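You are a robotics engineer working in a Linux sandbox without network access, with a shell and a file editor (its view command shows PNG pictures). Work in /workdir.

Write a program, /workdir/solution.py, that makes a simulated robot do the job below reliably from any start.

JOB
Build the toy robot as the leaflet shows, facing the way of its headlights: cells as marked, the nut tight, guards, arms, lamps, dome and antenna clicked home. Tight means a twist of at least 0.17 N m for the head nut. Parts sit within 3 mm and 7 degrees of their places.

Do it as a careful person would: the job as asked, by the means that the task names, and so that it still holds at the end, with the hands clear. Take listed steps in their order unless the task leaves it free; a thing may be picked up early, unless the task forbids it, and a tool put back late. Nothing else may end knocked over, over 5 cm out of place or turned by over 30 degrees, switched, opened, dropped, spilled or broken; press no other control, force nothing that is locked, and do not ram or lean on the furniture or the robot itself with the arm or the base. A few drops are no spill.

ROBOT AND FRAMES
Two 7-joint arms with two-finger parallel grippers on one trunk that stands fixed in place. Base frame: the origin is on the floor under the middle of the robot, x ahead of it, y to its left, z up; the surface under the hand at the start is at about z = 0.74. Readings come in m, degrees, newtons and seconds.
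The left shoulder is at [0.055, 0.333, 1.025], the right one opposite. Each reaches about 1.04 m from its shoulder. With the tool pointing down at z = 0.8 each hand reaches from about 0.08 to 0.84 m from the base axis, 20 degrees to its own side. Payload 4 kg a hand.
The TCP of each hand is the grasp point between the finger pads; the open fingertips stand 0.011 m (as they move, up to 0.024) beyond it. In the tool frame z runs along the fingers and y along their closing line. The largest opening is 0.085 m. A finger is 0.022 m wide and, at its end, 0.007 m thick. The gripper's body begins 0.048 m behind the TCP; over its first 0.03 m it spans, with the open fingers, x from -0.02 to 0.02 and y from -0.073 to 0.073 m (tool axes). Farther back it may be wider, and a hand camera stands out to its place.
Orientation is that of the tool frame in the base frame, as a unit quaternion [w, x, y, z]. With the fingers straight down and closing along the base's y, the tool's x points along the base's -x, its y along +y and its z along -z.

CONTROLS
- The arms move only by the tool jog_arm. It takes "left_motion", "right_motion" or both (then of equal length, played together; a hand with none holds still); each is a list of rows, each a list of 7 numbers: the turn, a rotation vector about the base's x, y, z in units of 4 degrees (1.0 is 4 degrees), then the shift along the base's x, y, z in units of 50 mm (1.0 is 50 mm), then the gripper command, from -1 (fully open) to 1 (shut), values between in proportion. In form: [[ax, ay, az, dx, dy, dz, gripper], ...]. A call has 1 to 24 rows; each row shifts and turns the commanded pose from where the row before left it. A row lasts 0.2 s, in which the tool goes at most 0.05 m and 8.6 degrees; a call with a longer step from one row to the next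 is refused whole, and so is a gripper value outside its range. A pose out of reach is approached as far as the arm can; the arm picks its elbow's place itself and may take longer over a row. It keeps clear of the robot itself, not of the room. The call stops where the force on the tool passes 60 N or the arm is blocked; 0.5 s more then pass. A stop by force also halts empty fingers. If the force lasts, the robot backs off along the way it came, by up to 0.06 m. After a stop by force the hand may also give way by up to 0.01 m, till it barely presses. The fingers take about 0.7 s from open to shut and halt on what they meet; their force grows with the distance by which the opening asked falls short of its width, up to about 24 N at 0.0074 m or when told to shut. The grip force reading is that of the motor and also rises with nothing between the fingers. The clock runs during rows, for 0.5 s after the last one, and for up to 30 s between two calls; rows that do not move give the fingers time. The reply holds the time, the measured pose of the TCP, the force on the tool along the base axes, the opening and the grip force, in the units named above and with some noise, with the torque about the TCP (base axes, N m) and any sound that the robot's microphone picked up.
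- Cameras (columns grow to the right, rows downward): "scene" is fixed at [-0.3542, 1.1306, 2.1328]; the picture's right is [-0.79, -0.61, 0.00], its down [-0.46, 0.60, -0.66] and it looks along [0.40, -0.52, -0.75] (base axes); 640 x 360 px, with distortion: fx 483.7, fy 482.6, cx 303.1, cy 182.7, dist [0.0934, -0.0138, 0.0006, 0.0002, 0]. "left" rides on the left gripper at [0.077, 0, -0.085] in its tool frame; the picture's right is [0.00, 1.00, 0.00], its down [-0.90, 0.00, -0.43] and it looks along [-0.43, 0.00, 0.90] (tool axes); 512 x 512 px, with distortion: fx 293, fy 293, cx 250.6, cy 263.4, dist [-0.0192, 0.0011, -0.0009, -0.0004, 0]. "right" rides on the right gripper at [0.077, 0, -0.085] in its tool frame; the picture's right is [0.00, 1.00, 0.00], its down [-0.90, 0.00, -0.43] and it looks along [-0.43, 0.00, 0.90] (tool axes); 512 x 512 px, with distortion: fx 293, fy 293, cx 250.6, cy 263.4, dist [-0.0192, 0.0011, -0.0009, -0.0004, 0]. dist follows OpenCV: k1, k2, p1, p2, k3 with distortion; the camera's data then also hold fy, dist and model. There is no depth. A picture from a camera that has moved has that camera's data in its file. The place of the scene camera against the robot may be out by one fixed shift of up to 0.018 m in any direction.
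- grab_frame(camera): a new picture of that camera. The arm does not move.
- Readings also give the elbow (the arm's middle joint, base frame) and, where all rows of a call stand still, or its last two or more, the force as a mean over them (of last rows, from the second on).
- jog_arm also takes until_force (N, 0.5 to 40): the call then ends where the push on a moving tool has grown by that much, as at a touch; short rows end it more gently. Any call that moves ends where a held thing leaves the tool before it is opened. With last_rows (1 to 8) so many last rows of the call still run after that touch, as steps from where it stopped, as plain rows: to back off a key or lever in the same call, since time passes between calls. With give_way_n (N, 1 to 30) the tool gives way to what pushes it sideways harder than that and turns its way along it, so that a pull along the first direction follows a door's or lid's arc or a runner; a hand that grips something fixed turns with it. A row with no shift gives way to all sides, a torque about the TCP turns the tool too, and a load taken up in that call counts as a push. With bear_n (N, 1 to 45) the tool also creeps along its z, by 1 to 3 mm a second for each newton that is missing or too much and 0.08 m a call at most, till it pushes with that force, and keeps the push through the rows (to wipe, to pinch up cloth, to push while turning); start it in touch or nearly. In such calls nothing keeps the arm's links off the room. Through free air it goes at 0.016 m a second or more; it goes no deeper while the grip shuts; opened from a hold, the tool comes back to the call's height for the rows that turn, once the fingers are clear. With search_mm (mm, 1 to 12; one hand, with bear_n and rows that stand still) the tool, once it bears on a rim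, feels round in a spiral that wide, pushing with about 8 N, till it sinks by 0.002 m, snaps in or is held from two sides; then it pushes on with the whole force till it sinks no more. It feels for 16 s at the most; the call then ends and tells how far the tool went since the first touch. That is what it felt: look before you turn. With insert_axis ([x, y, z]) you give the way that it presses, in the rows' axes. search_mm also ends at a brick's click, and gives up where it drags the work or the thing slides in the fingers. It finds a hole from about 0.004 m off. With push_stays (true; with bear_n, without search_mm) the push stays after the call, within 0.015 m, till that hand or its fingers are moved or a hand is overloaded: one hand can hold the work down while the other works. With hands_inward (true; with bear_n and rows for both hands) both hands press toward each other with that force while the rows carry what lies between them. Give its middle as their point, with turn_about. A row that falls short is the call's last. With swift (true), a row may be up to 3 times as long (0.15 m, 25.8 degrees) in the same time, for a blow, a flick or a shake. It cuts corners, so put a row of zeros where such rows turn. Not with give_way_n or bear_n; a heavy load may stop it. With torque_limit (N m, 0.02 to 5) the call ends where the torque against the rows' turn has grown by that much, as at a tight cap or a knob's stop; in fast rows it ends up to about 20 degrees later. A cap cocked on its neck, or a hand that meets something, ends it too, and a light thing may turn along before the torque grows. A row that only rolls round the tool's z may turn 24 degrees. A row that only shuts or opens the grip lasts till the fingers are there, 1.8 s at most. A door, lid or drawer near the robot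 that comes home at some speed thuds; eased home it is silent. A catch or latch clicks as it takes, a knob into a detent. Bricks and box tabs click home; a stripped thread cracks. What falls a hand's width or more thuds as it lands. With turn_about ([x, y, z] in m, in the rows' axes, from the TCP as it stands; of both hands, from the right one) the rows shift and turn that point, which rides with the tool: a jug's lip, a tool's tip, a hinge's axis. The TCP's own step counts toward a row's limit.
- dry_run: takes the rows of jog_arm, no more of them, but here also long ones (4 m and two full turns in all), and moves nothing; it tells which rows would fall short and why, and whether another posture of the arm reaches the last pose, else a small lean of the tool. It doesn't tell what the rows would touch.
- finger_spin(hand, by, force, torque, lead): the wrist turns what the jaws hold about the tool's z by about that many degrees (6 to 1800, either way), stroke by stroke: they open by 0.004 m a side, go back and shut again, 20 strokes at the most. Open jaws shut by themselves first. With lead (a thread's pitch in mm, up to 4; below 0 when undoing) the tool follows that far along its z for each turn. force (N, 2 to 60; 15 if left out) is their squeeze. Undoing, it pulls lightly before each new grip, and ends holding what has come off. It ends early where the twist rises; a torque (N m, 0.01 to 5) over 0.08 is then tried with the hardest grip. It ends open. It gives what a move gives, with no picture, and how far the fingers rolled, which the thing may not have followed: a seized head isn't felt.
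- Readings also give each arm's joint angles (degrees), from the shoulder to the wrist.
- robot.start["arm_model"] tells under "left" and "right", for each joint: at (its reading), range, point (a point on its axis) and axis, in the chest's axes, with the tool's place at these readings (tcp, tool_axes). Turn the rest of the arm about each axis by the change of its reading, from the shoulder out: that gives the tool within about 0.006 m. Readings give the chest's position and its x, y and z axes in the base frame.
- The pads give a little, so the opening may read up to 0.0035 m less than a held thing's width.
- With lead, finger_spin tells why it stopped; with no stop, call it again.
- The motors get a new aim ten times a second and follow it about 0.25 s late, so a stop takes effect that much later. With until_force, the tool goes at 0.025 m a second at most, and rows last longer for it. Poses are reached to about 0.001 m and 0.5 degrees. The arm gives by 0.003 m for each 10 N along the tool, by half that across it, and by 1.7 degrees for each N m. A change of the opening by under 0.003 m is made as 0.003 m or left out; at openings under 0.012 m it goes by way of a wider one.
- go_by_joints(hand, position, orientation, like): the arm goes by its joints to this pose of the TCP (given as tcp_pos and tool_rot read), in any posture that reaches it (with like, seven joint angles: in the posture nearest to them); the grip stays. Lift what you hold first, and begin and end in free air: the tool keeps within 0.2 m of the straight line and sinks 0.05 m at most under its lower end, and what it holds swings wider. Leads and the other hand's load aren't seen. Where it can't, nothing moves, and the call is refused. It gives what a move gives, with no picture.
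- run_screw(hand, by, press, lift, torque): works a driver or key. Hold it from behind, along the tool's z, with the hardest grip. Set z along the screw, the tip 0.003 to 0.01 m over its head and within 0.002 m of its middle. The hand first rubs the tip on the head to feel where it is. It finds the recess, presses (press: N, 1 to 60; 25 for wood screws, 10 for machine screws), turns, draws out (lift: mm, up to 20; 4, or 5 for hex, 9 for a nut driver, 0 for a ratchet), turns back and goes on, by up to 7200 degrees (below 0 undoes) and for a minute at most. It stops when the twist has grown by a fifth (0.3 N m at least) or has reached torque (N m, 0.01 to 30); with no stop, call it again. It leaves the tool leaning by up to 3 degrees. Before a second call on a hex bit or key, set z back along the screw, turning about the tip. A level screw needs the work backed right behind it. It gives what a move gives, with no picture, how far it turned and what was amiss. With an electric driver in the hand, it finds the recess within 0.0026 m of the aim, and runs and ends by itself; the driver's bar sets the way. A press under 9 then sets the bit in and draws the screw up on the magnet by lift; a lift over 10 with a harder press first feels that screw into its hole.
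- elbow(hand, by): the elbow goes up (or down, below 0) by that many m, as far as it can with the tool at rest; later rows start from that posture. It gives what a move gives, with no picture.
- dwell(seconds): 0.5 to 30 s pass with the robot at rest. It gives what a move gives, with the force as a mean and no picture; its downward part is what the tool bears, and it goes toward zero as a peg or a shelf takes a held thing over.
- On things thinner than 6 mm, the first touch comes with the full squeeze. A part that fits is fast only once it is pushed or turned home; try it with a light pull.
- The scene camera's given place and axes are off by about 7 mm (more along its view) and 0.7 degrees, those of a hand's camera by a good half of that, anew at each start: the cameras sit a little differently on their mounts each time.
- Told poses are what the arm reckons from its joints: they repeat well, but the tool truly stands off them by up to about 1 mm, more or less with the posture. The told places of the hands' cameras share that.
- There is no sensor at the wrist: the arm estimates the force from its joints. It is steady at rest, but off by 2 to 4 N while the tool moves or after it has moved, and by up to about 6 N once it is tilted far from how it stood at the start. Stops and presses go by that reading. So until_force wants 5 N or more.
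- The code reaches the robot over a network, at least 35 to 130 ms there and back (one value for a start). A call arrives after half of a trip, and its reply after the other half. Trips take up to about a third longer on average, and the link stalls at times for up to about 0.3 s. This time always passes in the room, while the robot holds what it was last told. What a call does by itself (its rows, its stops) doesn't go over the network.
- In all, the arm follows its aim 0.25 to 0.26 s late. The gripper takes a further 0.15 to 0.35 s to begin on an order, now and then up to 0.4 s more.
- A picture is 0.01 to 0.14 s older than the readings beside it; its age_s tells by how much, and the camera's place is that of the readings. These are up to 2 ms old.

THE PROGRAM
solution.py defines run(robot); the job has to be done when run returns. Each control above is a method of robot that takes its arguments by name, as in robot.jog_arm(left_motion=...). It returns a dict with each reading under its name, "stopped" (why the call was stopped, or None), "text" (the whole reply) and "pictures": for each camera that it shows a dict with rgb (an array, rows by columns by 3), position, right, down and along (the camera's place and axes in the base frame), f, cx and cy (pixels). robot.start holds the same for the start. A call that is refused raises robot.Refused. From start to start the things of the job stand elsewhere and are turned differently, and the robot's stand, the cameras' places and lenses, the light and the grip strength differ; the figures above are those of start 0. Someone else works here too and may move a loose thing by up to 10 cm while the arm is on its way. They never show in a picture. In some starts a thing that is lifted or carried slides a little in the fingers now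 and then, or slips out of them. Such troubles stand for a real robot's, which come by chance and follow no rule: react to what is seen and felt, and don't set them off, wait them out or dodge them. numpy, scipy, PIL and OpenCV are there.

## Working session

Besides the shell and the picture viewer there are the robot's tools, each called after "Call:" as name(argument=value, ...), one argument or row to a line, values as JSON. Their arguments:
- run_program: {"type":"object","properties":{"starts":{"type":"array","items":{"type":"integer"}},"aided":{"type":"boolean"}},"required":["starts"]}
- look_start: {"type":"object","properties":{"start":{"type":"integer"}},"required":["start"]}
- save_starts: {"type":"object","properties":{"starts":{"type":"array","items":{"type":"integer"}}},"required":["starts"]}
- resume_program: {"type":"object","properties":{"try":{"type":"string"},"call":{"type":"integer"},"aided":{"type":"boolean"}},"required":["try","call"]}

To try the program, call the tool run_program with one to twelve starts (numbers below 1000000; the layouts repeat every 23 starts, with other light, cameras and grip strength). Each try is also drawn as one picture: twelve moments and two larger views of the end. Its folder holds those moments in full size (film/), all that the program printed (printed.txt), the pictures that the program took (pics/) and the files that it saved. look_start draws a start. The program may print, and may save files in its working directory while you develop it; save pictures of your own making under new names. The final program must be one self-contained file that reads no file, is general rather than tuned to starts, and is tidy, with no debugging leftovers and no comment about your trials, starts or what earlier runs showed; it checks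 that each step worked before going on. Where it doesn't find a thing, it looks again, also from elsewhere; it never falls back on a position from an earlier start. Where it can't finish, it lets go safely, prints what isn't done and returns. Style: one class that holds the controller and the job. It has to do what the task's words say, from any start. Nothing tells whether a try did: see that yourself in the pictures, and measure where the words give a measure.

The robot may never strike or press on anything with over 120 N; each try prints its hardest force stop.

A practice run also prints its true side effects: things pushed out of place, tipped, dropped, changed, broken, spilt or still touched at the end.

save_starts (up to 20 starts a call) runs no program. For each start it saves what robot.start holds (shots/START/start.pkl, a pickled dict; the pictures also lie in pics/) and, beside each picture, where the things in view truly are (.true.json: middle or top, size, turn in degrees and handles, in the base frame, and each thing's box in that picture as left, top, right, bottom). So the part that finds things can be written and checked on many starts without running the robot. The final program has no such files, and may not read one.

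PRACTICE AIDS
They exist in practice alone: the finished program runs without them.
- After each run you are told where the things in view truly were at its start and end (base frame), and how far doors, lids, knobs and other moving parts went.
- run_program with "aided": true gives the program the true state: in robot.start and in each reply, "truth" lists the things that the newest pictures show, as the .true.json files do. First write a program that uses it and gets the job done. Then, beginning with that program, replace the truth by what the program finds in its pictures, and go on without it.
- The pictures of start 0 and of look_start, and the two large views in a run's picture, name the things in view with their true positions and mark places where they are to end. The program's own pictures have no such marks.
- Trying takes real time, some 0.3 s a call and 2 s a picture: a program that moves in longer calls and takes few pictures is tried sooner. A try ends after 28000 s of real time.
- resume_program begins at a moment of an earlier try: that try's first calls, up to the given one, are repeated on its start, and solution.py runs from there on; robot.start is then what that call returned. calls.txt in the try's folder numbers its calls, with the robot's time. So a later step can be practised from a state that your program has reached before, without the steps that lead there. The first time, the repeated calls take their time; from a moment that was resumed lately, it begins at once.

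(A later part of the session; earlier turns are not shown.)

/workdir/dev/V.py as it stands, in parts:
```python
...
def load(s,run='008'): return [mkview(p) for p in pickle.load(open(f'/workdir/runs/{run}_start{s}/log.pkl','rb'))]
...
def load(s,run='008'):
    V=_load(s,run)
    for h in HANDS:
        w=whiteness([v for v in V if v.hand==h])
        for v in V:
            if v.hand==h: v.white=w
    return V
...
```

View /workdir/runs/020_start175/film.png

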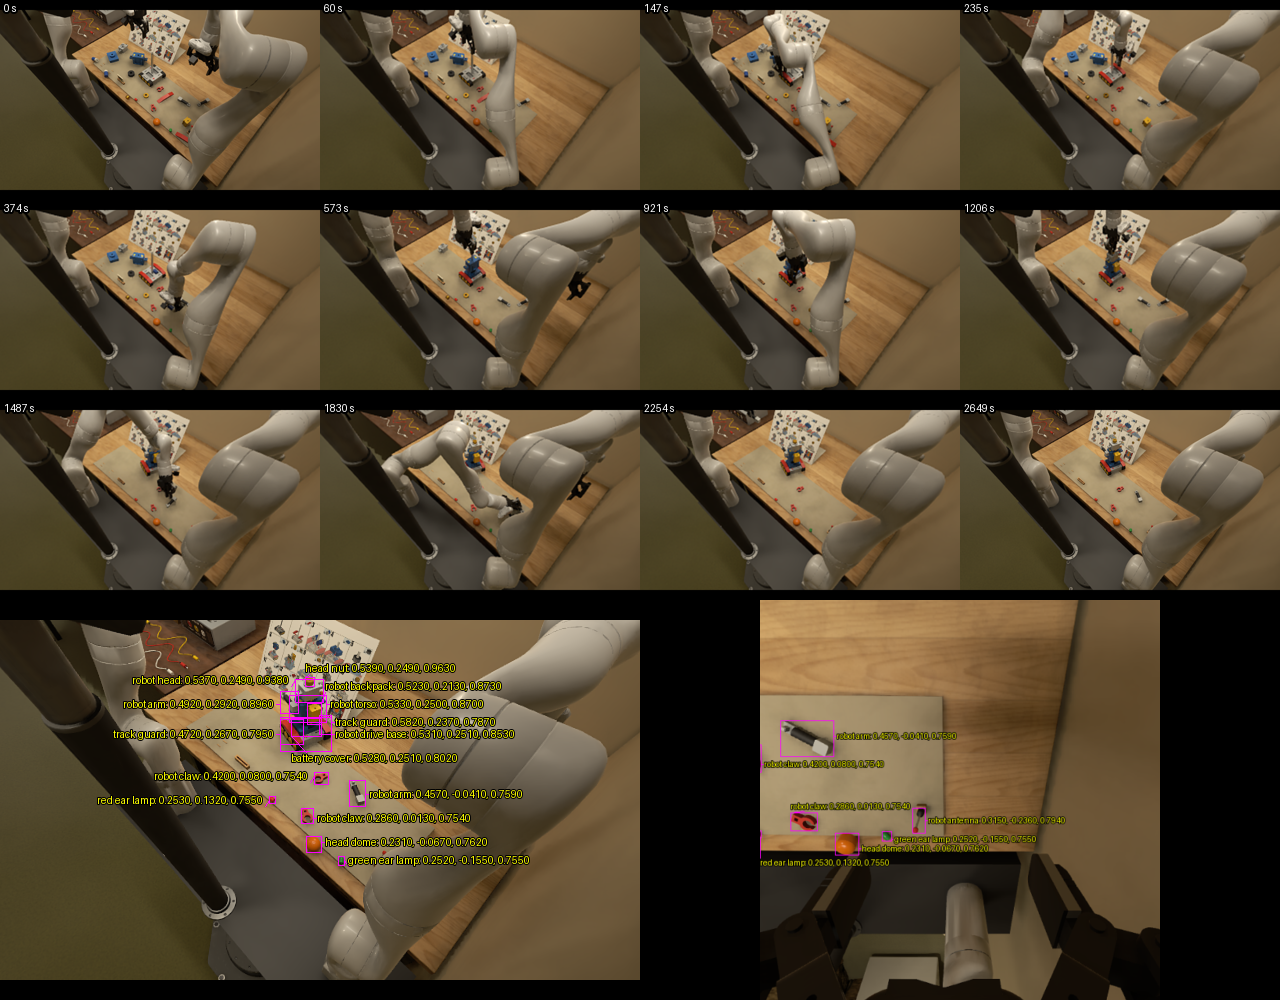

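```bash
cd /workdir; sed -n 192,413p runs/020_start175/log.txt | cut -c1-210
```

```text
== left arm  #632 t=1211 cpu=123 mb=262
  take arm left cost 3.0 lean 28/36 open 28 at [ 0.56 -0.18  0.74] up 8->0 tip [38.  0. 11.]
    v76 inspect [-0.2 -0.6 -1.0 | -0.5 0.3 -0.5] m=1.07 lead 0.7 1.7 plain 
  taken w=17.9/16.9
    v77 held [0.1 -0.1 0.6 | 0.6 0.1 0.5] m=1.02 n=167
    v77 toy [-0.2 -0.5 -0.2 | -0.0 0.1 0.1] m=0.88 parent [-0.3 0.2 0.0 | 0.2 0.4 0.0] m=0.91
    v78 held [0.1 0.1 -0.1 | -0.2 -0.3 -0.0] m=0.95 n=152
    v78 toy [0.1 -0.1 -0.1 | 0.0 0.0 -0.0] m=0.86 parent [-0.2 0.0 -0.0 | 0.1 0.3 -0.0] m=0.86
    v79 held [-0.0 -0.1 0.0 | 0.2 0.1 0.1] m=0.97 n=155
    v79 toy [0.3 0.2 0.0 | -0.0 -0.0 -0.0] m=0.88 parent [-0.0 0.1 -0.1 | 0.1 0.1 -0.3] m=0.81
  lowered to -1.2 peck [0. 0. 0.] F [ 0.4 -4.6  2.5]
    v80 toy [-0.1 0.2 -0.2 | 0.0 -0.0 -0.1] m=0.90 parent [-0.1 -0.0 -0.0 | -0.0 0.0 0.2] m=0.87
  v80 CHECK left arm home=True fast=False [-1.0 -0.1 1.7 | 0.4 3.7 0.4] m=1.09 lead 4.3 ev 3302
  PRESS
    v81 toy [-0.8 0.5 0.3 | -0.1 0.1 0.1] m=0.97 parent [0.0 -0.3 0.1 | -0.3 -0.1 -0.1] m=0.88
      #677 t=1277 jog_arm {'until_force': 8} row 8 (left hand): touch F=[-0.2 -1.3  2.1] z=930.2 w=0.0 | 
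      #678 t=1280 jog_arm {'bear_n': 24}  F=[-4.7  0.  24.3] z=928.9 w=0.0 | heard: snap
  pressed True left cost 3.0 lean 14
    v82 toy [0.2 -0.0 0.2 | 0.1 -0.0 0.1] m=0.96 parent [-0.1 -0.0 0.4 | -0.1 -0.0 -0.1] m=0.68
  v82 CHECK left arm home=True fast=True [-0.1 -0.2 0.3 | 0.3 0.2 0.6] m=1.11 lead 10.3 ev 780
== right arm  #681 t=1283 cpu=131 mb=279
  take arm left cost 3.1 lean 1/1 open 29 at [ 0.45 -0.06  0.75] up 1->1 tip [63.  0.  4.]
    v83 inspect [-0.8 -1.0 0.0 | 0.2 0.3 0.1] m=1.12 lead 2.1 2.6 plain 
  taken w=17.9/17.8
    v84 held [-0.5 0.8 22.0 | 0.2 -28.3 1.3] m=0.84 n=184
    v84 toy [-2.1 -1.1 1.9 | -0.2 -0.8 0.3] m=0.36 parent [0.0 0.0 -0.0 | 0.0 0.0 -0.0] m=0.21
    v85 held [-0.6 -1.0 3.1 | 0.5 -5.8 -1.5] m=1.04 n=167
    v85 toy [-3.7 2.8 1.9 | 0.8 -0.1 -1.0] m=0.22 parent [-0.0 -0.0 0.0 | -0.0 0.0 0.0] m=0.18
    v86 held [1.3 -0.1 -2.5 | 0.1 3.8 -0.3] m=1.05 n=171
    v86 toy LOST
  !! SETBACK RuntimeError('the toy is not where it was') ['place', 'insert', 'lower', 'lower', 'align', 'track', 'track']
== right arm  #730 t=1360 cpu=148 mb=268
  SET DOWN arm [ 0.44 -0.07  0.75]
      #732 t=1371 jog_arm {} row 8 (left hand): the held thing left the tool; the commanded pose is now the measured one F=[ 1.1  0.  -0.4] z=982.9 w=0.0 | heard: thud
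  !! SETBACK RuntimeError('the arm slipped out of the fingers') ['put_aside', 'set_down', 'set_down', 'reach', 'travel', 'travel', 'jog', 'jog', 'play', '<genexpr>', 'call']
== right arm  #732 t=1371 cpu=148 mb=288
    RECOVER arm [0.46 0.05 0.94]
    recovered [0.5  0.   0.76] merit 1.01
  take arm right cost 7.0 lean 23/51 open 22 at [0.5  0.   0.76] up 90->18 tip [33. -2. 10.]
    v93 inspect [-0.2 0.8 -1.0 | -0.2 0.4 -0.1] m=1.02 lead 3.8 4.2 plain 
  taken w=17.6/16.9
  SET DOWN arm [ 0.42 -0.05  0.76]
    v94 held [-0.8 -0.6 0.9 | 1.5 -1.2 0.0] m=0.84 n=134
    v95 inspect [0.4 2.3 11.2 | -89.8 -1.6 -1.8] m=0.96 lead 2.7 plain 
  take arm left cost 7.5 lean 23/51 open 22 at [ 0.42 -0.05  0.76] up 90->18 tip [35. -1. 10.]
    v96 inspect [-0.6 -0.3 0.2 | -0.2 0.2 0.4] m=1.05 lead 3.1 4.4 plain 
  taken w=17.6/16.9
  SET DOWN arm [ 0.45 -0.17  0.76]
      #790 t=1498 jog_arm {} row 4 (left hand): the held thing left the tool; the commanded pose is now the measured one F=[ 0.4 -1.7 -0.6] z=907.9 w=0.0 | 
  !! SETBACK RuntimeError('the arm slipped out of the fingers') ['fetch', 'set_down', 'set_down', 'reach', 'travel', 'travel', 'jog', 'jog', 'play', '<genexpr>', 'call']
== right arm  #790 t=1498 cpu=182 mb=265
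    RECOVER arm [ 0.43 -0.1   0.89]
    recovered [ 0.43 -0.04  0.77] merit 1.02
  take arm right cost 12.0 lean 22/50 open 22 at [ 0.43 -0.04  0.77] up 178->108 tip [33. -1. 14.]
    v99 inspect [-0.9 1.1 0.3 | -0.0 -0.6 0.2] m=1.06 lead 3.6 4.8 plain 
  taken w=17.6/16.9
  SET DOWN arm [ 0.45 -0.18  0.77]
    v100 held [-0.1 -0.2 -0.1 | 0.7 -0.4 0.1] m=1.00 n=157
    v101 inspect [18.9 -11.0 10.6 | 44.7 77.2 1.8] m=1.03 lead 3.8 plain 
  take arm right cost 11.8 lean 21/50 open 22 at [ 0.46 -0.19  0.77] up 179->108 tip [27. -1. 14.]
    v102 inspect [1.3 0.1 -0.1 | 0.4 0.2 0.8] m=1.05 lead 3.5 5.0 plain 
  taken w=17.9/16.9
  SET DOWN arm [ 0.38 -0.07  0.77]
    v103 held [-0.2 -0.2 0.1 | -0.1 0.1 -0.1] m=0.96 n=152
    v104 inspect [18.8 -11.3 10.5 | 42.9 77.9 4.0] m=0.99 lead 3.8 plain 
  take arm left cost 11.8 lean 21/50 open 22 at [ 0.4  -0.08  0.77] up 178->108 tip [27. -1. 14.]
    v105 inspect [0.1 0.2 0.1 | 0.4 0.4 0.5] m=1.08 lead 3.3 5.1 plain 
  taken w=17.6/16.9
  SET DOWN arm [ 0.45 -0.2   0.77]
    v106 held [-0.4 -0.2 -0.5 | 1.4 0.7 -0.1] m=1.00 n=158
    v107 inspect [18.6 -10.7 10.7 | 44.2 77.5 2.7] m=1.04 lead 4.2 plain 
  take arm right cost 11.8 lean 21/50 open 22 at [ 0.47 -0.21  0.77] up 178->108 tip [27. -1. 14.]
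    UNTANGLE left [ 76.8  47.3  16.  114.2 -44.  -26.   96.9] [ 0.43 -0.16  0.81]
      #892 t=1720 go_by_joints {'hand': 'left', 'position': [0.42, 0.29000000000000004, 1.15], 'like': [6.150373587602163, 6.597335293350359, 0.0, 80.39585564831813, -7.527942303665686e-16, 93.00680905833151, -
    untangled [ 7.3  6.7  1.3 80.2 -0.1 93.2 -5.8] [0.42 0.29 1.15]
    v108 inspect [0.7 0.3 -0.1 | 0.2 0.3 0.4] m=1.04 lead 3.4 5.3 plain 
  taken w=17.9/16.9
  SET DOWN arm [ 0.4  -0.07  0.77]
    v109 held [-0.5 -0.2 0.7 | 0.1 0.1 -0.4] m=0.95 n=148
    v110 inspect [17.3 -9.7 10.4 | 43.1 78.2 3.8] m=1.00 lead 3.5 plain 
  !! SETBACK RuntimeError('no hand can fit the right arm as it lies') ['fetch']
== right arm  #922 t=1772 cpu=225 mb=263
  take arm left cost 12.0 lean 21/50 open 22 at [ 0.41 -0.08  0.77] up 179->108 tip [33. -1. 14.]
    v111 inspect [0.5 -0.2 0.2 | 0.2 0.1 0.6] m=1.06 lead 3.7 5.3 plain 
  taken w=17.6/16.9
  SET DOWN arm [ 0.45 -0.21  0.77]
    v112 held [-0.6 -0.2 0.2 | -0.1 0.3 0.1] m=0.99 n=168
    v113 inspect [18.0 -10.6 10.6 | 43.5 77.9 3.7] m=0.98 lead 3.1 plain 
  take arm right cost 11.8 lean 21/50 open 22 at [ 0.46 -0.22  0.77] up 178->108 tip [27. -1. 14.]
    v114 inspect [0.3 0.2 -0.1 | 0.2 0.3 0.3] m=0.99 lead 3.5 5.6 plain 
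  taken w=17.9/16.9
  SET DOWN arm [ 0.43 -0.06  0.77]
    v115 held [0.3 -0.3 1.8 | -0.4 -0.3 -0.1] m=0.97 n=153
    v116 inspect [-5.3 3.3 0.2 | -1.8 0.9 -2.0] m=0.97 lead 3.2 plain 
  take arm left cost 7.8 lean 23/51 open 22 at [ 0.43 -0.06  0.76] up 90->18 tip [35. -1. 10.]
    v117 inspect [0.3 0.1 -0.0 | 0.1 0.1 0.2] m=1.04 lead 3.3 4.2 plain 
  taken w=17.6/16.9
  SET DOWN arm [ 0.46 -0.2   0.76]
    v118 held [-0.1 -0.3 0.6 | 0.4 -0.3 -0.1] m=1.06 n=144
    v119 inspect [1.9 -0.7 11.3 | 43.0 79.0 -0.8] m=1.02 lead 3.7 plain 
  take arm right cost 7.1 lean 23/51 open 22 at [ 0.46 -0.2   0.76] up 90->18 tip [33. -2. 10.]
    v120 inspect [0.2 0.7 -0.1 | -0.1 0.1 0.0] m=1.00 lead 3.7 4.8 plain 
  taken w=17.6/16.9
  SET DOWN arm [ 0.4  -0.07  0.76]
      #1035 t=2018 jog_arm {} row 21 (right hand): the held thing left the tool; the commanded pose is now the measured one F=[ 0.7 -2.3 -0.1] z=954.9 w=0.0 | heard: thud
  !! SETBACK RuntimeError('the arm slipped out of the fingers') ['fetch', 'set_down', 'set_down', 'reach', 'travel', 'travel', 'jog', 'jog', 'play', '<genexpr>', 'call']
== right arm  #1035 t=2018 cpu=278 mb=301
    RECOVER arm [ 0.46 -0.09  0.93]
    recovered [ 0.45 -0.03  0.76] merit 1.04
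  take arm right cost 7.5 lean 23/51 open 22 at [ 0.45 -0.03  0.76] up 91->18 tip [35.  1. 10.]
    v123 inspect [-1.2 -0.4 -0.2 | 0.2 -0.1 -0.1] m=1.05 lead 5.3 4.9 plain 
  taken w=17.6/16.9
  SET DOWN arm [ 0.46 -0.19  0.76]
    v124 held [-0.4 0.1 0.5 | -0.5 -0.6 0.5] m=1.00 n=134
    v125 inspect [1.0 -1.0 11.2 | -46.5 -77.3 1.4] m=0.92 lead 3.9 plain 
  take arm left cost 8.1 lean 23/51 open 22 at [ 0.46 -0.19  0.76] up 90->18 tip [35.  1. 10.]
    v126 inspect [0.2 -0.5 0.0 | 0.0 0.2 -0.1] m=1.04 lead 2.8 4.3 plain 
  taken w=17.6/16.9
  SET DOWN arm [ 0.41 -0.06  0.76]
    v127 held [0.4 0.2 0.1 | -2.9 0.0 1.0] m=1.01 n=145
    v128 inspect [-1.2 -0.3 11.4 | 44.1 -78.5 2.3] m=1.01 lead 3.3 plain 
  take arm left cost 8.2 lean 25/51 open 22 at [ 0.41 -0.06  0.76] up 90->18 tip [27.  1. 10.]
    v129 inspect [0.5 0.0 -0.0 | 0.1 -0.0 -0.2] m=1.03 lead 3.9 4.9 plain 
  taken w=17.3/16.9
  SET DOWN arm [ 0.48 -0.19  0.76]
    v130 held [-0.4 0.2 0.6 | -0.8 -0.5 0.5] m=1.03 n=148
    v131 inspect [5.2 3.3 -0.0 | -0.5 0.3 7.4] m=1.08 lead 4.3 plain 
  take arm left cost 2.0 lean 18/18 open 28 at [ 0.48 -0.19  0.75] up 1->1 tip [40.  0.  8.]
    v132 inspect [0.4 0.4 0.2 | -0.1 -0.2 -0.2] m=1.06 lead 3.2 4.9 plain 
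  taken w=17.9/16.9
    v133 held [0.8 -0.2 0.2 | 0.3 0.2 -0.4] m=0.93 n=152
    v133 toy LOST
  !! SETBACK RuntimeError('the toy is not where it was') ['place', 'insert', 'align', 'track', 'track']
== right arm  #1165 t=2258 cpu=336 mb=267
  SET DOWN arm [ 0.44 -0.07  0.75]
    v138 held [0.1 0.1 -0.3 | -0.2 1.3 -0.1] m=1.04 n=156
    v139 inspect [-0.0 -0.4 0.4 | -0.8 0.5 0.3] m=1.13 lead 2.3 plain 
  take arm left cost 3.3 lean 19/18 open 28 at [ 0.44 -0.07  0.75] up 1->1 tip [40.  0.  8.]
    v140 inspect [-0.3 -0.1 1.2 | -0.6 0.4 -0.1] m=1.14 lead 2.6 3.4 plain 
  taken w=17.9/16.9
    TRAVEL FAILED left [0.53 0.22 0.96] [1.4 8.9 -17.8 | 0.8 0.1 0.4] [  4.   28.    2.8  85.5 -20.9  69.8 102.2] [[  1.61  28.89   0.    87.24 -19.12  66.9  101.87]]
  !! SETBACK RuntimeError('the left hand found no way') ['place', 'reach']
== right arm  #1194 t=2304 cpu=339 mb=293
  SET DOWN arm [ 0.44 -0.07  0.75]
    TRAVEL FAILED left [ 0.46 -0.02  0.81] [-6.6 -6.5 -12.2 | -0.2 0.5 -0.1] [ 26.8  44.8  -5.6  86.9 -18.1  49.3 101.2] [[ 30.88  45.54   0.    87.99 -24.24  48.82 105.59]]
  !! SETBACK RuntimeError('the left hand found no way') ['put_aside', 'set_down', 'set_down', 'reach']
== right arm  #1197 t=2311 cpu=339 mb=293
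  SET DOWN arm [ 0.44 -0.07  0.75]
    TRAVEL FAILED left [ 0.46 -0.02  0.81] [-3.8 -3.5 -7.5 | 0.0 0.1 -0.2] [ 27.   45.3  -5.6  87.2 -18.8  48.8 101.5] [[ 30.88  45.54   0.    87.99 -24.24  48.82 105.59]]
  !! SETBACK RuntimeError('the left hand found no way') ['put_aside', 'set_down', 'set_down', 'reach']
== right arm  #1200 t=2316 cpu=340 mb=293
  SET DOWN arm [ 0.44 -0.07  0.75]
    v141 held [-5.4 0.8 8.2 | -0.5 -43.1 2.2] m=0.90 n=170
      #1206 t=2325 jog_arm {} row 8 (left hand): the arm was blocked (forearm on something outside); the commanded pose is now the measured one F=[-0.1 -2.4 -2.2] z=814.3 w=17.9 | the left forearm leant on some
      #1207 t=2326 dwell {'seconds': 0.5}  F=[-0.2 -2.3 -2.2] z=814.1 w=17.9 | the left forearm leant on something, up to 10 N hardest press of base, trunk or arm so far: 63 N stops so far: 1
      #1208 t=2328 jog_arm {} row 8 (left hand): the arm was blocked (forearm on something outside); the commanded pose is now the measured one F=[ 0.3 -2.  -2.7] z=820.0 w=17.9 | the left forearm leant on some
      #1209 t=2329 dwell {'seconds': 0.5}  F=[ 0.2 -2.1 -2.3] z=820.0 w=17.9 | the left forearm leant on something, up to 6 N hardest press of base, trunk or arm so far: 70 N stops so far: 2
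      #1210 t=2331 jog_arm {} row 9 (left hand): the arm was blocked (forearm on something outside); the commanded pose is now the measured one F=[ 0.  -1.6 -1.5] z=819.6 w=17.9 | the left forearm leant on some
      #1211 t=2332 dwell {'seconds': 0.5}  F=[ 0.1 -1.5 -1.5] z=819.5 w=17.9 | the left forearm leant on something, up to 6 N hardest press of base, trunk or arm so far: 70 N stops so far: 3
      #1212 t=2334 jog_arm {'until_force': 8} row 8 (left hand): the arm was blocked (forearm on something outside); the commanded pose is now the measured one F=[-0.6 -2.4 -0.4] z=815.9 w=17.9 | the left forea
      #1213 t=2335 dwell {'seconds': 0.5}  F=[-0.6 -2.4 -0.5] z=815.9 w=17.9 | the left forearm leant on something, up to 6 N hardest press of base, trunk or arm so far: 71 N stops so far: 4
      #1214 t=2336 jog_arm {}  F=[-0.1 -2.3  0.1] z=816.0 w=23.7 | the left forearm leant on something, up to 8 N hardest press of base, trunk or arm so far: 71 N stops so far: 4
      #1215 t=2339 jog_arm {}  F=[ 0.8 -3.4 -2.5] z=859.4 w=23.7 | the left forearm leant on something, up to 7 N hardest press of base, trunk or arm so far: 71 N stops so far: 4
    v142 inspect [25.7 -8.7 -0.2 | -0.7 0.3 0.2] m=1.11 lead 1.8 plain 
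  take arm right cost 4.2 lean 8/9 open 29 at [ 0.47 -0.07  0.75] up 1->1 tip [66.  0.  6.]
    v143 inspect [0.4 0.9 0.3 | 0.1 0.0 -0.1] m=1.10 lead 3.3 3.3 plain 
  taken w=17.9/17.8
      #1234 t=2371 jog_arm {} row 6 (right hand): the held thing left the tool; the commanded pose is now the measured one F=[-1.2 -1.1 -0.4] z=855.6 w=0.0 | hardest press of base, trunk or arm so far: 71 N sto
  !! SETBACK RuntimeError('the arm slipped out of the fingers') ['place', 'reach', 'travel', 'travel', 'jog', 'jog', 'play', '<genexpr>', 'call']
== right arm  #1234 t=2371 cpu=344 mb=293
    RECOVER arm [ 0.47 -0.07  0.83]
    recovered [ 0.48 -0.06  0.75] merit 1.10
  take arm right cost 6.4 lean 9/9 open 29 at [ 0.48 -0.06  0.75] up 0->1 tip [66.  0.  4.]
    v146 inspect [0.3 0.7 -0.6 | 0.0 0.2 -0.0] m=1.10 lead 3.0 6.3 plain 
  taken w=17.9/17.8
    v147 held [0.2 0.1 -1.0 | -0.8 -0.2 0.2] m=0.81 n=190
    v147 toy LOST
  !! SETBACK RuntimeError('the toy is not where it was') ['place', 'insert', 'align', 'track', 'track']
== right arm  #1285 t=2457 cpu=357 mb=275
  SET DOWN arm [ 0.47 -0.07  0.75]
    v152 held [0.1 -0.1 0.1 | 0.6 0.1 -0.2] m=0.95 n=192
    v153 inspect [0.4 0.3 0.2 | -0.5 -0.6 0.2] m=1.06 lead 3.8 plain 
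  take arm right cost 4.6 lean 8/9 open 28 at [ 0.47 -0.07  0.75] up 1->0 tip [28.  0.  5.]
    v154 inspect [0.1 -0.5 0.2 | 0.1 0.2 -0.1] m=1.07 lead 4.1 4.9 plain 
  taken w=17.9/16.9
  SET DOWN arm [ 0.38 -0.11  0.75]
    v155 held [0.2 -0.1 0.9 | 0.4 -0.4 -0.1] m=0.94 n=139
    v156 inspect [-0.1 -0.6 -0.1 | 0.1 -0.3 -0.5] m=1.11 lead 3.2 plain 
  take arm left cost 1.9 lean 18/19 open 28 at [ 0.38 -0.11  0.75] up 0->4 tip [40.  0.  8.]
    v157 inspect [-0.2 -0.5 0.4 | -0.1 -0.4 0.2] m=1.09 lead 1.7 3.5 plain 
  taken w=17.9/16.9
    v158 held [0.9 0.1 0.2 | -0.1 -0.2 0.1] m=1.06 n=152
    v158 toy [-0.6 -5.9 0.7 | -2.3 0.1 0.2] m=0.45 parent [0.2 0.6 -0.9 | 0.9 0.1 -0.3] m=0.70
    v159 held [0.0 -0.0 0.0 | 0.1 -0.1 -0.0] m=1.00 n=140
    v159 toy [-0.7 -7.0 -1.5 | -1.1 0.1 0.5] m=0.50 parent [0.0 -0.0 -0.0 | -0.0 -0.0 -0.0] m=0.19
    v160 held [0.2 0.0 -1.5 | -0.4 3.5 -0.1] m=0.99 n=141
    v160 toy [0.8 6.6 2.3 | 1.1 -0.3 -0.6] m=0.52 parent [-0.2 0.1 -0.5 | 0.2 -0.2 1.1] m=0.63
  lowered to 13.2 peck [0. 0. 0.] F [ 2.5 -1.6  1.1]
    v161 held [-0.0 0.0 -0.0 | -0.2 0.2 -0.1] m=0.99 n=140
    v161 toy [-0.6 -7.3 -1.9 | -1.3 0.3 0.4] m=0.50 parent [0.1 0.3 -0.1 | -0.1 0.0 0.2] m=0.30
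    v162 held [-0.0 -0.0 -1.0 | 0.1 3.0 0.1] m=0.99 n=142
    v162 toy [0.7 5.8 1.5 | 0.7 -0.4 -0.6] m=0.51 parent [0.2 0.4 -0.8 | 0.5 0.1 -0.3] m=0.68
  lowered to 14.1 peck [0. 0. 0.] F [ 0.5 -2.8  1. ]
    v163 held [0.0 -0.0 -0.0 | 0.1 -0.0 0.0] m=1.01 n=141
    v163 toy [-0.6 -5.6 -1.6 | -0.7 0.3 0.3] m=0.48 parent [0.0 -0.0 0.0 | -0.0 -0.0 -0.0] m=0.23
    v164 held [-0.1 0.0 -2.0 | -0.4 5.3 -0.1] m=0.94 n=141
    v164 toy [-0.5 5.6 -0.2 | 0.4 0.0 0.9] m=0.50 parent [0.4 -0.7 1.3 | 0.0 -0.2 -1.4] m=0.55
  lowered to 14.3 peck [ 1.1   0.03 15.  ] F [ 1.9 -1.5  3. ]
    v165 held [0.1 -0.0 -0.2 | 0.2 0.2 0.1] m=0.99 n=146
    v165 toy [0.4 -5.6 0.6 | -0.3 -0.0 -1.0] m=0.49 parent [0.2 0.4 -0.0 | -0.0 -0.0 -0.3] m=0.36
    v166 held [-0.1 0.0 -1.3 | 0.2 3.1 0.1] m=0.98 n=148
    v166 toy [0.2 2.4 0.3 | -0.5 -0.1 -0.0] m=0.53 parent [0.0 -0.1 0.1 | 0.2 -0.0 0.2] m=0.45
  lowered to 13.5 peck [ -1.1   -0.03 -15.  ] F [ 1.2 -1.4  2.4]
    v167 held [-0.2 -0.0 -0.1 | -0.2 0.6 -0.1] m=0.98 n=146
    v167 toy [0.0 -2.7 -0.0 | 0.4 0.0 -0.2] m=0.43 parent [0.1 0.4 -0.5 | -0.1 -0.2 0.2] m=0.31
    v168 held [-0.5 0.0 -1.5 | -0.6 4.0 -0.2] m=0.95 n=146
    v168 toy [0.4 2.4 0.5 | -0.5 -0.1 -0.0] m=0.49 parent [0.0 0.1 -0.3 | 0.3 0.2 -0.1] m=0.47
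  !! SETBACK RuntimeError('the arm has shifted too far in the fingers') ['place', 'insert', 'lower', 'lower', 'align']
  SET DOWN arm [ 0.44 -0.07  0.75]
    v169 held [-0.0 -0.0 0.1 | 0.5 0.1 0.1] m=1.01 n=161
    v170 inspect [-0.2 -0.0 -0.0 | -0.3 0.3 -0.2] m=1.08 lead 4.1 plain 
== end t=2649
```

```bash
cd /workdir/dev; cat vw.py | head -40; ./py vw.py size=400 175:83,84,85,86,133,158; python - <<'E'
import pickle,glob
for n in (82,83,84,85,86,87,90,93,133,141,142,158):
    for f in glob.glob('/workdir/runs/020_start175/v%03d_*.pkl'%n):
        d=pickle.load(open(f,'rb'))
        t=[x for x in (d['truth'] or []) if 'base' in str(x)[:80]]
        print(n, d['tag'], str(t)[:250], d['toy']['base'][:3,3].round(3))
E
```

```text
from V import *
import glob,sys
def rdir(run): return glob.glob(f'/workdir/runs/*{run}')[-1] if not str(run).isdigit() else sorted(glob.glob(f'/workdir/runs/*_start{run}'))[-1]
def loadv(run,n,tag='*'):
    run=rdir(run)
    f=sorted(glob.glob(f'{run}/v{n:03d}_{tag}.pkl'))[0]; d=pickle.load(open(f,'rb'))
    v=Record(image=cv2.imread(f'{run}/v{n:03d}.png')[:,:,::-1].copy(),camera=d['camera'],tool=d['tool'],focal=d['focal'],centre=d['centre'],white=d['white'],hand=d['hand'],fingers=fing(round(d['width'],4)),slack=5e-5,play=np.zeros(7),width=d['width'],n=n)
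    v.tones=colour_index(v,v.image).astype(np.int32); v.tag=d['tag']; v.parts=d['parts']; v.mat=d['fixtures'][-1] if d['fixtures'] else None; v.fix=[(LEAFLET,d['fixtures'][0]),(STANDS,v.mat)] if d['fixtures'] else []
    v.focus=[(n,T) for n,T,f in d['parts'] if f]; v.others=[(SHAPES[n],T) for n,T,f in d['parts'] if not f]; v.toy=d.get('toy')
    return v
def show(run,n,half=None,size=400,at=None,plain=False,c=None,gam=0.7):
    v=loadv(run,n); name,T=v.focus[0] if v.focus else ('nut',shift(c if c is not None else moved(v.tool,(0,0,.06)))); sh=SHAPES[name]
    if not v.focus: plain=True; half=half or .05
    c=moved(T,sh.centre if at is None else np.array(at)*MM) if c is None else np.array(c)
    near=[(s,U) for s,U in v.others if np.linalg.norm(moved(U,s.centre)-c)<s.radius+(half or sh.radius)]
    im=draw(v,[(sh,T if not plain else shift(0,0,5)@T)]+([] if plain else near),c,half or sh.radius*1.4,size,gam=gam)
    return label(im,f'{run} v{n} {v.tag}')
def sheet(ims,name='a',cols=3):
    ims=ims+[ims[0]*0]*(-len(ims)%cols)
    cv2.imwrite(f'/workdir/view/{name}.png',np.vstack([np.hstack(ims[i:i+cols]) for i in range(0,len(ims),cols)]))
if __name__=='__main__':
    # vw.py run:n,n,n[p] ...   p = plain
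    ims=[]; size=400; cols=4
    for a in sys.argv[1:]:
        if a.startswith('size='): size=int(a[5:]); cols=1600//size; continue
        run,ns=a.split(':')
        for n in ns.split(','): ims.append(show(run,int(n.rstrip('p')),plain=n.endswith('p'),size=size))
    sheet(ims,'a',min(cols,len(ims)))
82 left arm check [{'name': 'robot drive base', 'centre': [0.458, 0.191, 0.857], 'size': [0.136, 0.128, 0.218], 'yaw': 175.0, 'tilt': 0, 'foot_top_z': [0.748, 0.966]}] [0.457 0.191 0.748]
83 right arm inspect [{'name': 'robot drive base', 'centre': [0.458, 0.191, 0.857], 'size': [0.136, 0.128, 0.218], 'yaw': 175.0, 'tilt': 0, 'foot_top_z': [0.748, 0.966]}] [0.457 0.191 0.748]
84 right arm held [{'name': 'robot drive base', 'centre': [0.458, 0.181, 0.86], 'size': [0.136, 0.128, 0.218], 'yaw': 175.0, 'tilt': 5, 'foot_top_z': [0.747, 0.974]}] [0.458 0.189 0.75 ]
85 right arm held [{'name': 'robot drive base', 'centre': [0.457, 0.175, 0.862], 'size': [0.136, 0.128, 0.218], 'yaw': 175.0, 'tilt': 8, 'foot_top_z': [0.746, 0.979]}] [0.455 0.185 0.752]
86 right arm held [{'name': 'robot drive base', 'centre': [0.457, 0.172, 0.863], 'size': [0.136, 0.128, 0.218], 'yaw': 175.0, 'tilt': 9, 'foot_top_z': [0.745, 0.981]}] [0.455 0.185 0.752]
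87 right arm look [{'name': 'robot drive base', 'centre': [0.525, 0.244, 0.853], 'size': [0.136, 0.128, 0.218], 'yaw': 160.0, 'tilt': 4, 'foot_top_z': [0.74, 0.967]}] [0.455 0.185 0.752]
90 right arm look [{'name': 'robot drive base', 'centre': [0.525, 0.244, 0.853], 'size': [0.136, 0.128, 0.218], 'yaw': 160.0, 'tilt': 4, 'foot_top_z': [0.74, 0.967]}] [0.455 0.185 0.752]
93 right arm inspect [{'name': 'robot drive base', 'centre': [0.525, 0.244, 0.853], 'size': [0.136, 0.128, 0.218], 'yaw': 160.0, 'tilt': 4, 'foot_top_z': [0.74, 0.967]}] [0.455 0.185 0.752]
133 right arm held [{'name': 'robot drive base', 'centre': [0.534, 0.262, 0.86], 'size': [0.136, 0.128, 0.218], 'yaw': 159.0, 'tilt': 10, 'foot_top_z': [0.737, 0.982]}] [0.455 0.185 0.752]
141 right arm held [{'name': 'robot drive base', 'centre': [0.527, 0.245, 0.853], 'size': [0.136, 0.128, 0.218], 'yaw': 159.0, 'tilt': 4, 'foot_top_z': [0.74, 0.967]}] [0.455 0.185 0.752]
142 right arm inspect [{'name': 'robot drive base', 'centre': [0.527, 0.248, 0.853], 'size': [0.136, 0.128, 0.218], 'yaw': 161.0, 'tilt': 4, 'foot_top_z': [0.74, 0.967]}] [0.455 0.185 0.752]
158 right arm held [{'name': 'robot drive base', 'centre': [0.531, 0.251, 0.853], 'size': [0.136, 0.128, 0.218], 'yaw': 165.0, 'tilt': 4, 'foot_top_z': [0.74, 0.967]}] [0.529 0.252 0.745]
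```

View /workdir/view/a.png

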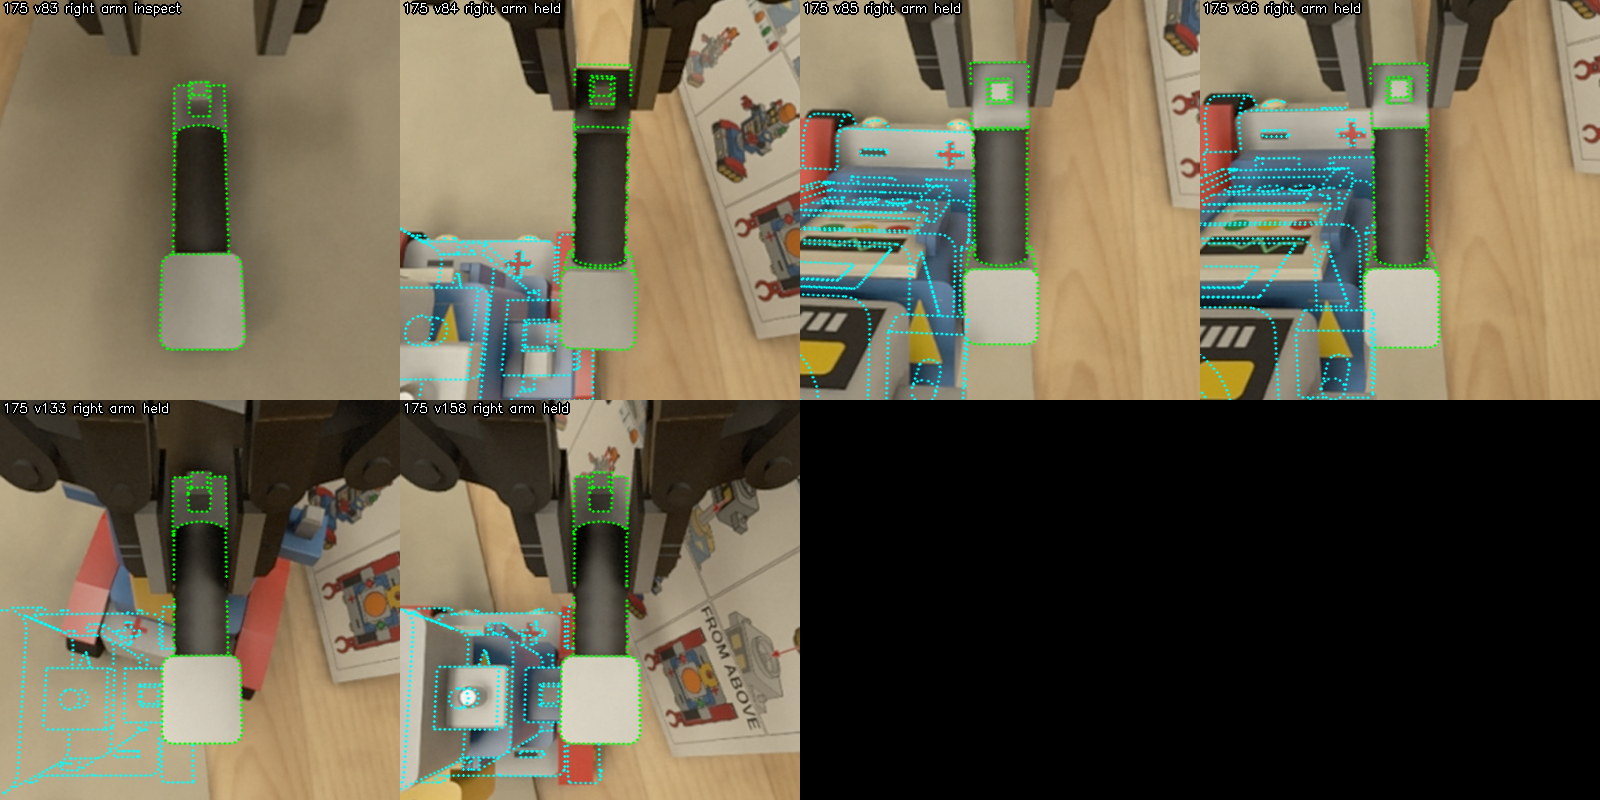

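```bash
cd /workdir; ls runs/020_start175/film; sed -n 680,735p runs/020_start175/calls.txt | tr '\n' ';'; python - <<'E'
import cv2,numpy as np
ims=[cv2.imread('/workdir/runs/020_start175/v%03d.png'%n) for n in (83,84,85,86,87,133)]
cv2.imwrite('/workdir/view/a.png',np.vstack([np.hstack(ims[:3]),np.hstack(ims[3:])]))
import pickle,glob
np.set_printoptions(precision=3,suppress=True)
for n in (83,84,85,86,133):
    for f in glob.glob('/workdir/runs/020_start175/v%03d_*.pkl'%n):
        d=pickle.load(open(f,'rb')); print(n,d['tool'][:3].tolist().__repr__()[:0]); print(d['tool'][:3])
        for x in d['truth']:
            if any(k in x['name'] for k in ('base','arm','head','guard','leaf')): print('   ',x['name'],x['centre'],x['yaw'],x.get('tilt'))
E
```

```text
00_0s.png
01_60s.png
02_147s.png
03_235s.png
04_374s.png
05_573s.png
06_921s.png
07_1206s.png
08_1487s.png
09_1830s.png
10_2254s.png
11_2649s.png
680 1283.0 s dwell;681 1283.0 s grab_frame;682 1285.4 s jog_arm;683 1289.2 s jog_arm;684 1289.9 s jog_arm;685 1291.0 s dwell;686 1291.0 s grab_frame;687 1294.1 s jog_arm;688 1296.5 s jog_arm;689 1297.2 s jog_arm;690 1298.0 s jog_arm;691 1298.8 s jog_arm;692 1299.9 s jog_arm;693 1301.9 s jog_arm;694 1304.7 s jog_arm;695 1310.0 s jog_arm;696 1311.2 s jog_arm;697 1313.1 s elbow;698 1314.6 s jog_arm;699 1315.7 s dwell;700 1315.8 s grab_frame;701 1319.4 s jog_arm;702 1320.8 s jog_arm;703 1321.5 s jog_arm;704 1322.3 s jog_arm;705 1323.3 s dwell;706 1323.4 s grab_frame;707 1326.1 s jog_arm;708 1326.8 s jog_arm;709 1327.6 s jog_arm;710 1328.8 s jog_arm;711 1329.8 s dwell;712 1329.9 s grab_frame;713 1337.1 s jog_arm;714 1338.0 s elbow;715 1340.8 s jog_arm;716 1341.6 s jog_arm;717 1342.6 s dwell;718 1342.7 s grab_frame;719 1346.3 s jog_arm;720 1347.4 s dwell;721 1347.4 s grab_frame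;722 1350.1 s jog_arm;723 1351.1 s dwell;724 1351.2 s grab_frame;725 1354.8 s jog_arm;726 1355.6 s jog_arm;727 1358.4 s jog_arm;728 1359.1 s jog_arm;729 1360.2 s dwell;730 1360.2 s grab_frame;731 1369.2 s jog_arm;732 1371.2 s jog_arm;733 1372.6 s elbow;734 1374.6 s jog_arm;735 1380.0 s jog_arm;83 
[[-0.114  0.993  0.005  0.453]
 [ 0.993  0.114  0.    -0.125]
 [-0.     0.005 -1.     0.83 ]]
    robot drive base [0.458, 0.191, 0.857] 175.0 0
    robot head [0.459, 0.19, 0.942] 175.0 0
    track guard [0.515, 0.186, 0.795] -5.0 0
    track guard [0.402, 0.195, 0.795] -5.0 0
    head nut [0.458, 0.191, 0.967] -123.0 0
    robot arm [0.449, -0.093, 0.759] 7.0 0
84 
[[-0.085 -0.996  0.011  0.535]
 [-0.996  0.085 -0.004  0.251]
 [ 0.003 -0.011 -1.     0.956]]
    robot drive base [0.458, 0.181, 0.86] 175.0 5
    robot head [0.457, 0.174, 0.945] 174.0 5
    track guard [0.515, 0.181, 0.798] -5.0 5
    track guard [0.401, 0.191, 0.798] -5.0 5
    head nut [0.457, 0.172, 0.97] -123.0 5
    robot arm [0.533, 0.217, 0.917] 174.0 31
85 
[[-0.052 -0.998 -0.031  0.515]
 [-0.88   0.06  -0.472  0.259]
 [ 0.473  0.003 -0.881  0.933]]
    robot drive base [0.457, 0.175, 0.862] 175.0 8
    robot head [0.456, 0.163, 0.946] 174.0 8
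    track guard [0.515, 0.178, 0.801] -5.0 8
    track guard [0.401, 0.189, 0.801] -5.0 8
    head nut [0.456, 0.16, 0.971] -124.0 8
    robot arm [0.513, 0.211, 0.913] 177.0 6
86 
[[-0.081 -0.995 -0.067  0.516]
 [-0.829  0.104 -0.55   0.257]
 [ 0.554  0.011 -0.833  0.926]]
    robot drive base [0.457, 0.172, 0.863] 175.0 9
    robot head [0.456, 0.159, 0.947] 174.0 9
    track guard [0.515, 0.177, 0.801] -5.0 9
    track guard [0.401, 0.187, 0.801] -5.0 9
    head nut [0.455, 0.155, 0.971] -124.0 9
    robot arm [0.512, 0.207, 0.913] 175.0 3
133 
[[-0.091 -0.995 -0.038  0.533]
 [-0.948  0.099 -0.302  0.222]
 [ 0.305  0.008 -0.952  0.96 ]]
    robot drive base [0.534, 0.262, 0.86] 159.0 10
    robot head [0.544, 0.273, 0.943] 158.0 10
    track guard [0.579, 0.234, 0.795] -21.0 10
    track guard [0.473, 0.275, 0.803] -21.0 10
    head nut [0.547, 0.277, 0.968] -139.0 10
    robot arm [0.532, 0.204, 0.94] 175.0 1
```

View /workdir/view/a.png

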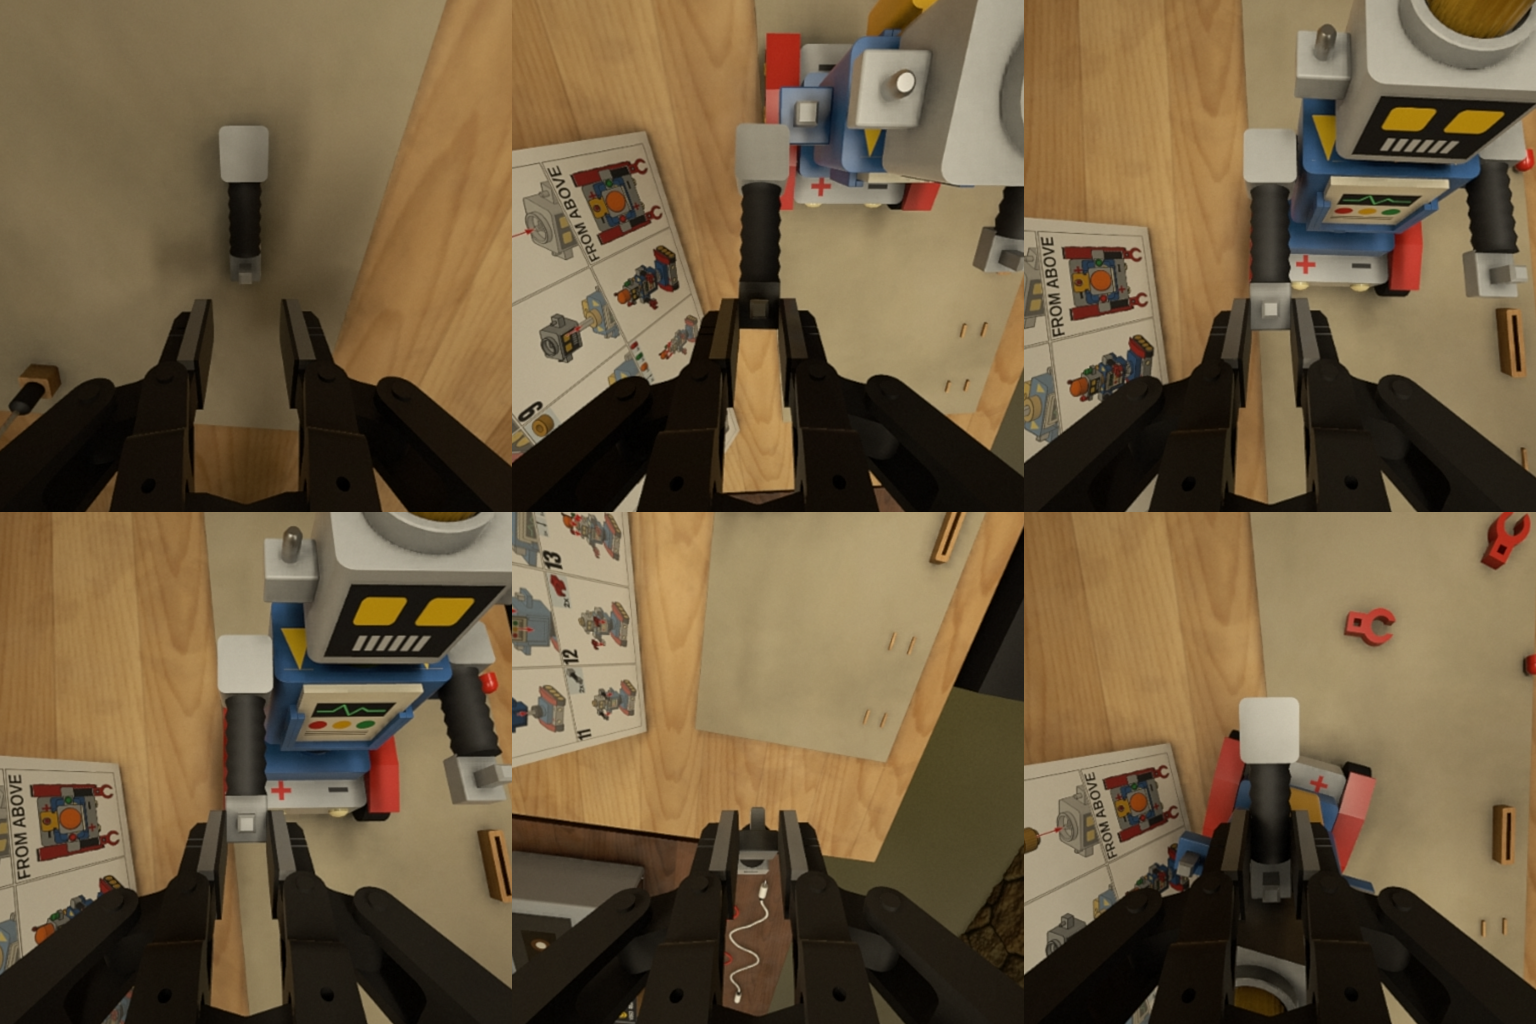

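```bash
cd /workdir; python - <<'E'
import cv2,numpy as np
ims=[cv2.imread('/workdir/runs/020_start175/film/'+n) for n in ('07_1206s.png','08_1487s.png','09_1830s.png','10_2254s.png')]
print([i.shape for i in ims])
ims=[cv2.resize(i,(960,540),interpolation=cv2.INTER_CUBIC) for i in ims]
cv2.imwrite('/workdir/view/a.png',np.vstack([np.hstack(ims[:2]),np.hstack(ims[2:])]))
E
grep -n "leant" runs/0*/log.txt | cut -c1-330 | head -30; ls runs/020_start175/pics | head -3; ls runs/020_start175/pics | wc -l
```

```text
[(400, 640, 3), (400, 640, 3), (400, 640, 3), (400, 640, 3)]
runs/010_start57/log.txt:153:      #456 t=763 jog_arm {'until_force': 6} row 5 (left hand): touch F=[ 2.9 -1.8  0.2] Tq=[ 0.27 -0.05 -0.07] z=996.7 w=23.9 | the right upper arm leant on something, up to 20 N
runs/010_start57/log.txt:155:      #458 t=767 jog_arm {'bear_n': 5, 'torque_limit': 0.15}  F=[ 3.7 -1.9  2.8] Tq=[ 0.09 -0.07 -0.16] z=996.0 w=23.9 | the right upper arm leant on something, up to 8 N
runs/010_start57/log.txt:156:      #459 t=826 finger_spin {'hand': 'left', 'by': 720, 'lead': 2, 'torque': 0.25, 'force': 20}  F=[ 0.8 -0.5  0.4] Tq=[ 0.19  0.1  -0.06] z=994.3 w=37.6 | the right upper arm leant on something, up to 15 N fingers rolled: 720.0 strokes: 5
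runs/010_start57/log.txt:157:      #460 t=886 finger_spin {'hand': 'left', 'by': 720, 'lead': 2, 'torque': 0.25, 'force': 20}  F=[ 0.4 -1.1 -0.9] Tq=[ 0.24  0.1  -0.02] z=991.4 w=37.6 | the right upper arm leant on something, up to 14 N fingers rolled: 720.0 strokes: 5
runs/010_start57/log.txt:158:      #461 t=952 finger_spin {'hand': 'left', 'by': 720, 'lead': 2, 'torque': 0.25, 'force': 20} the twist at the wrist rose to the torque asked for F=[ 1.7  1.6 -1.5] Tq=[-0.19  0.26 -0.08] z=990.2 w=37.6 | the right upper arm leant on something, up to 12 N fingers rolled: 657.0 strokes: 6 stopped: 
runs/010_start57/log.txt:170:      #493 t=1001 jog_arm {'bear_n': 22}  F=[-0.8  2.7 17.4] Tq=[ 0.33 -0.04 -0.14] z=902.1 w=18.1 | the right upper arm leant on something, up to 8 N
runs/012_start108/log.txt:157:      #473 t=1020 jog_arm {}  F=[-0.6 -1.2 -0.3] z=1054.4 w=3.9 | the left upper arm leant on something, up to 23 N
runs/020_start175/log.txt:345:      #1206 t=2325 jog_arm {} row 8 (left hand): the arm was blocked (forearm on something outside); the commanded pose is now the measured one F=[-0.1 -2.4 -2.2] z=814.3 w=17.9 | the left forearm leant on something, up to 64 N hardest press of base, trunk or arm so far: 63 N stops so far: 1
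runs/020_start175/log.txt:346:      #1207 t=2326 dwell {'seconds': 0.5}  F=[-0.2 -2.3 -2.2] z=814.1 w=17.9 | the left forearm leant on something, up to 10 N hardest press of base, trunk or arm so far: 63 N stops so far: 1
runs/020_start175/log.txt:347:      #1208 t=2328 jog_arm {} row 8 (left hand): the arm was blocked (forearm on something outside); the commanded pose is now the measured one F=[ 0.3 -2.  -2.7] z=820.0 w=17.9 | the left forearm leant on something, up to 71 N hardest press of base, trunk or arm so far: 70 N stops so far: 2
runs/020_start175/log.txt:348:      #1209 t=2329 dwell {'seconds': 0.5}  F=[ 0.2 -2.1 -2.3] z=820.0 w=17.9 | the left forearm leant on something, up to 6 N hardest press of base, trunk or arm so far: 70 N stops so far: 2
runs/020_start175/log.txt:349:      #1210 t=2331 jog_arm {} row 9 (left hand): the arm was blocked (forearm on something outside); the commanded pose is now the measured one F=[ 0.  -1.6 -1.5] z=819.6 w=17.9 | the left forearm leant on something, up to 70 N hardest press of base, trunk or arm so far: 70 N stops so far: 3
runs/020_start175/log.txt:350:      #1211 t=2332 dwell {'seconds': 0.5}  F=[ 0.1 -1.5 -1.5] z=819.5 w=17.9 | the left forearm leant on something, up to 6 N hardest press of base, trunk or arm so far: 70 N stops so far: 3
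runs/020_start175/log.txt:351:      #1212 t=2334 jog_arm {'until_force': 8} row 8 (left hand): the arm was blocked (forearm on something outside); the commanded pose is now the measured one F=[-0.6 -2.4 -0.4] z=815.9 w=17.9 | the left forearm leant on something, up to 71 N hardest press of base, trunk or arm so far: 71 N stops s
runs/020_start175/log.txt:352:      #1213 t=2335 dwell {'seconds': 0.5}  F=[-0.6 -2.4 -0.5] z=815.9 w=17.9 | the left forearm leant on something, up to 6 N hardest press of base, trunk or arm so far: 71 N stops so far: 4
runs/020_start175/log.txt:353:      #1214 t=2336 jog_arm {}  F=[-0.1 -2.3  0.1] z=816.0 w=23.7 | the left forearm leant on something, up to 8 N hardest press of base, trunk or arm so far: 71 N stops so far: 4
runs/020_start175/log.txt:354:      #1215 t=2339 jog_arm {}  F=[ 0.8 -3.4 -2.5] z=859.4 w=23.7 | the left forearm leant on something, up to 7 N hardest press of base, trunk or arm so far: 71 N stops so far: 4
000_left.json
000_left.png
000_right.json
346
```

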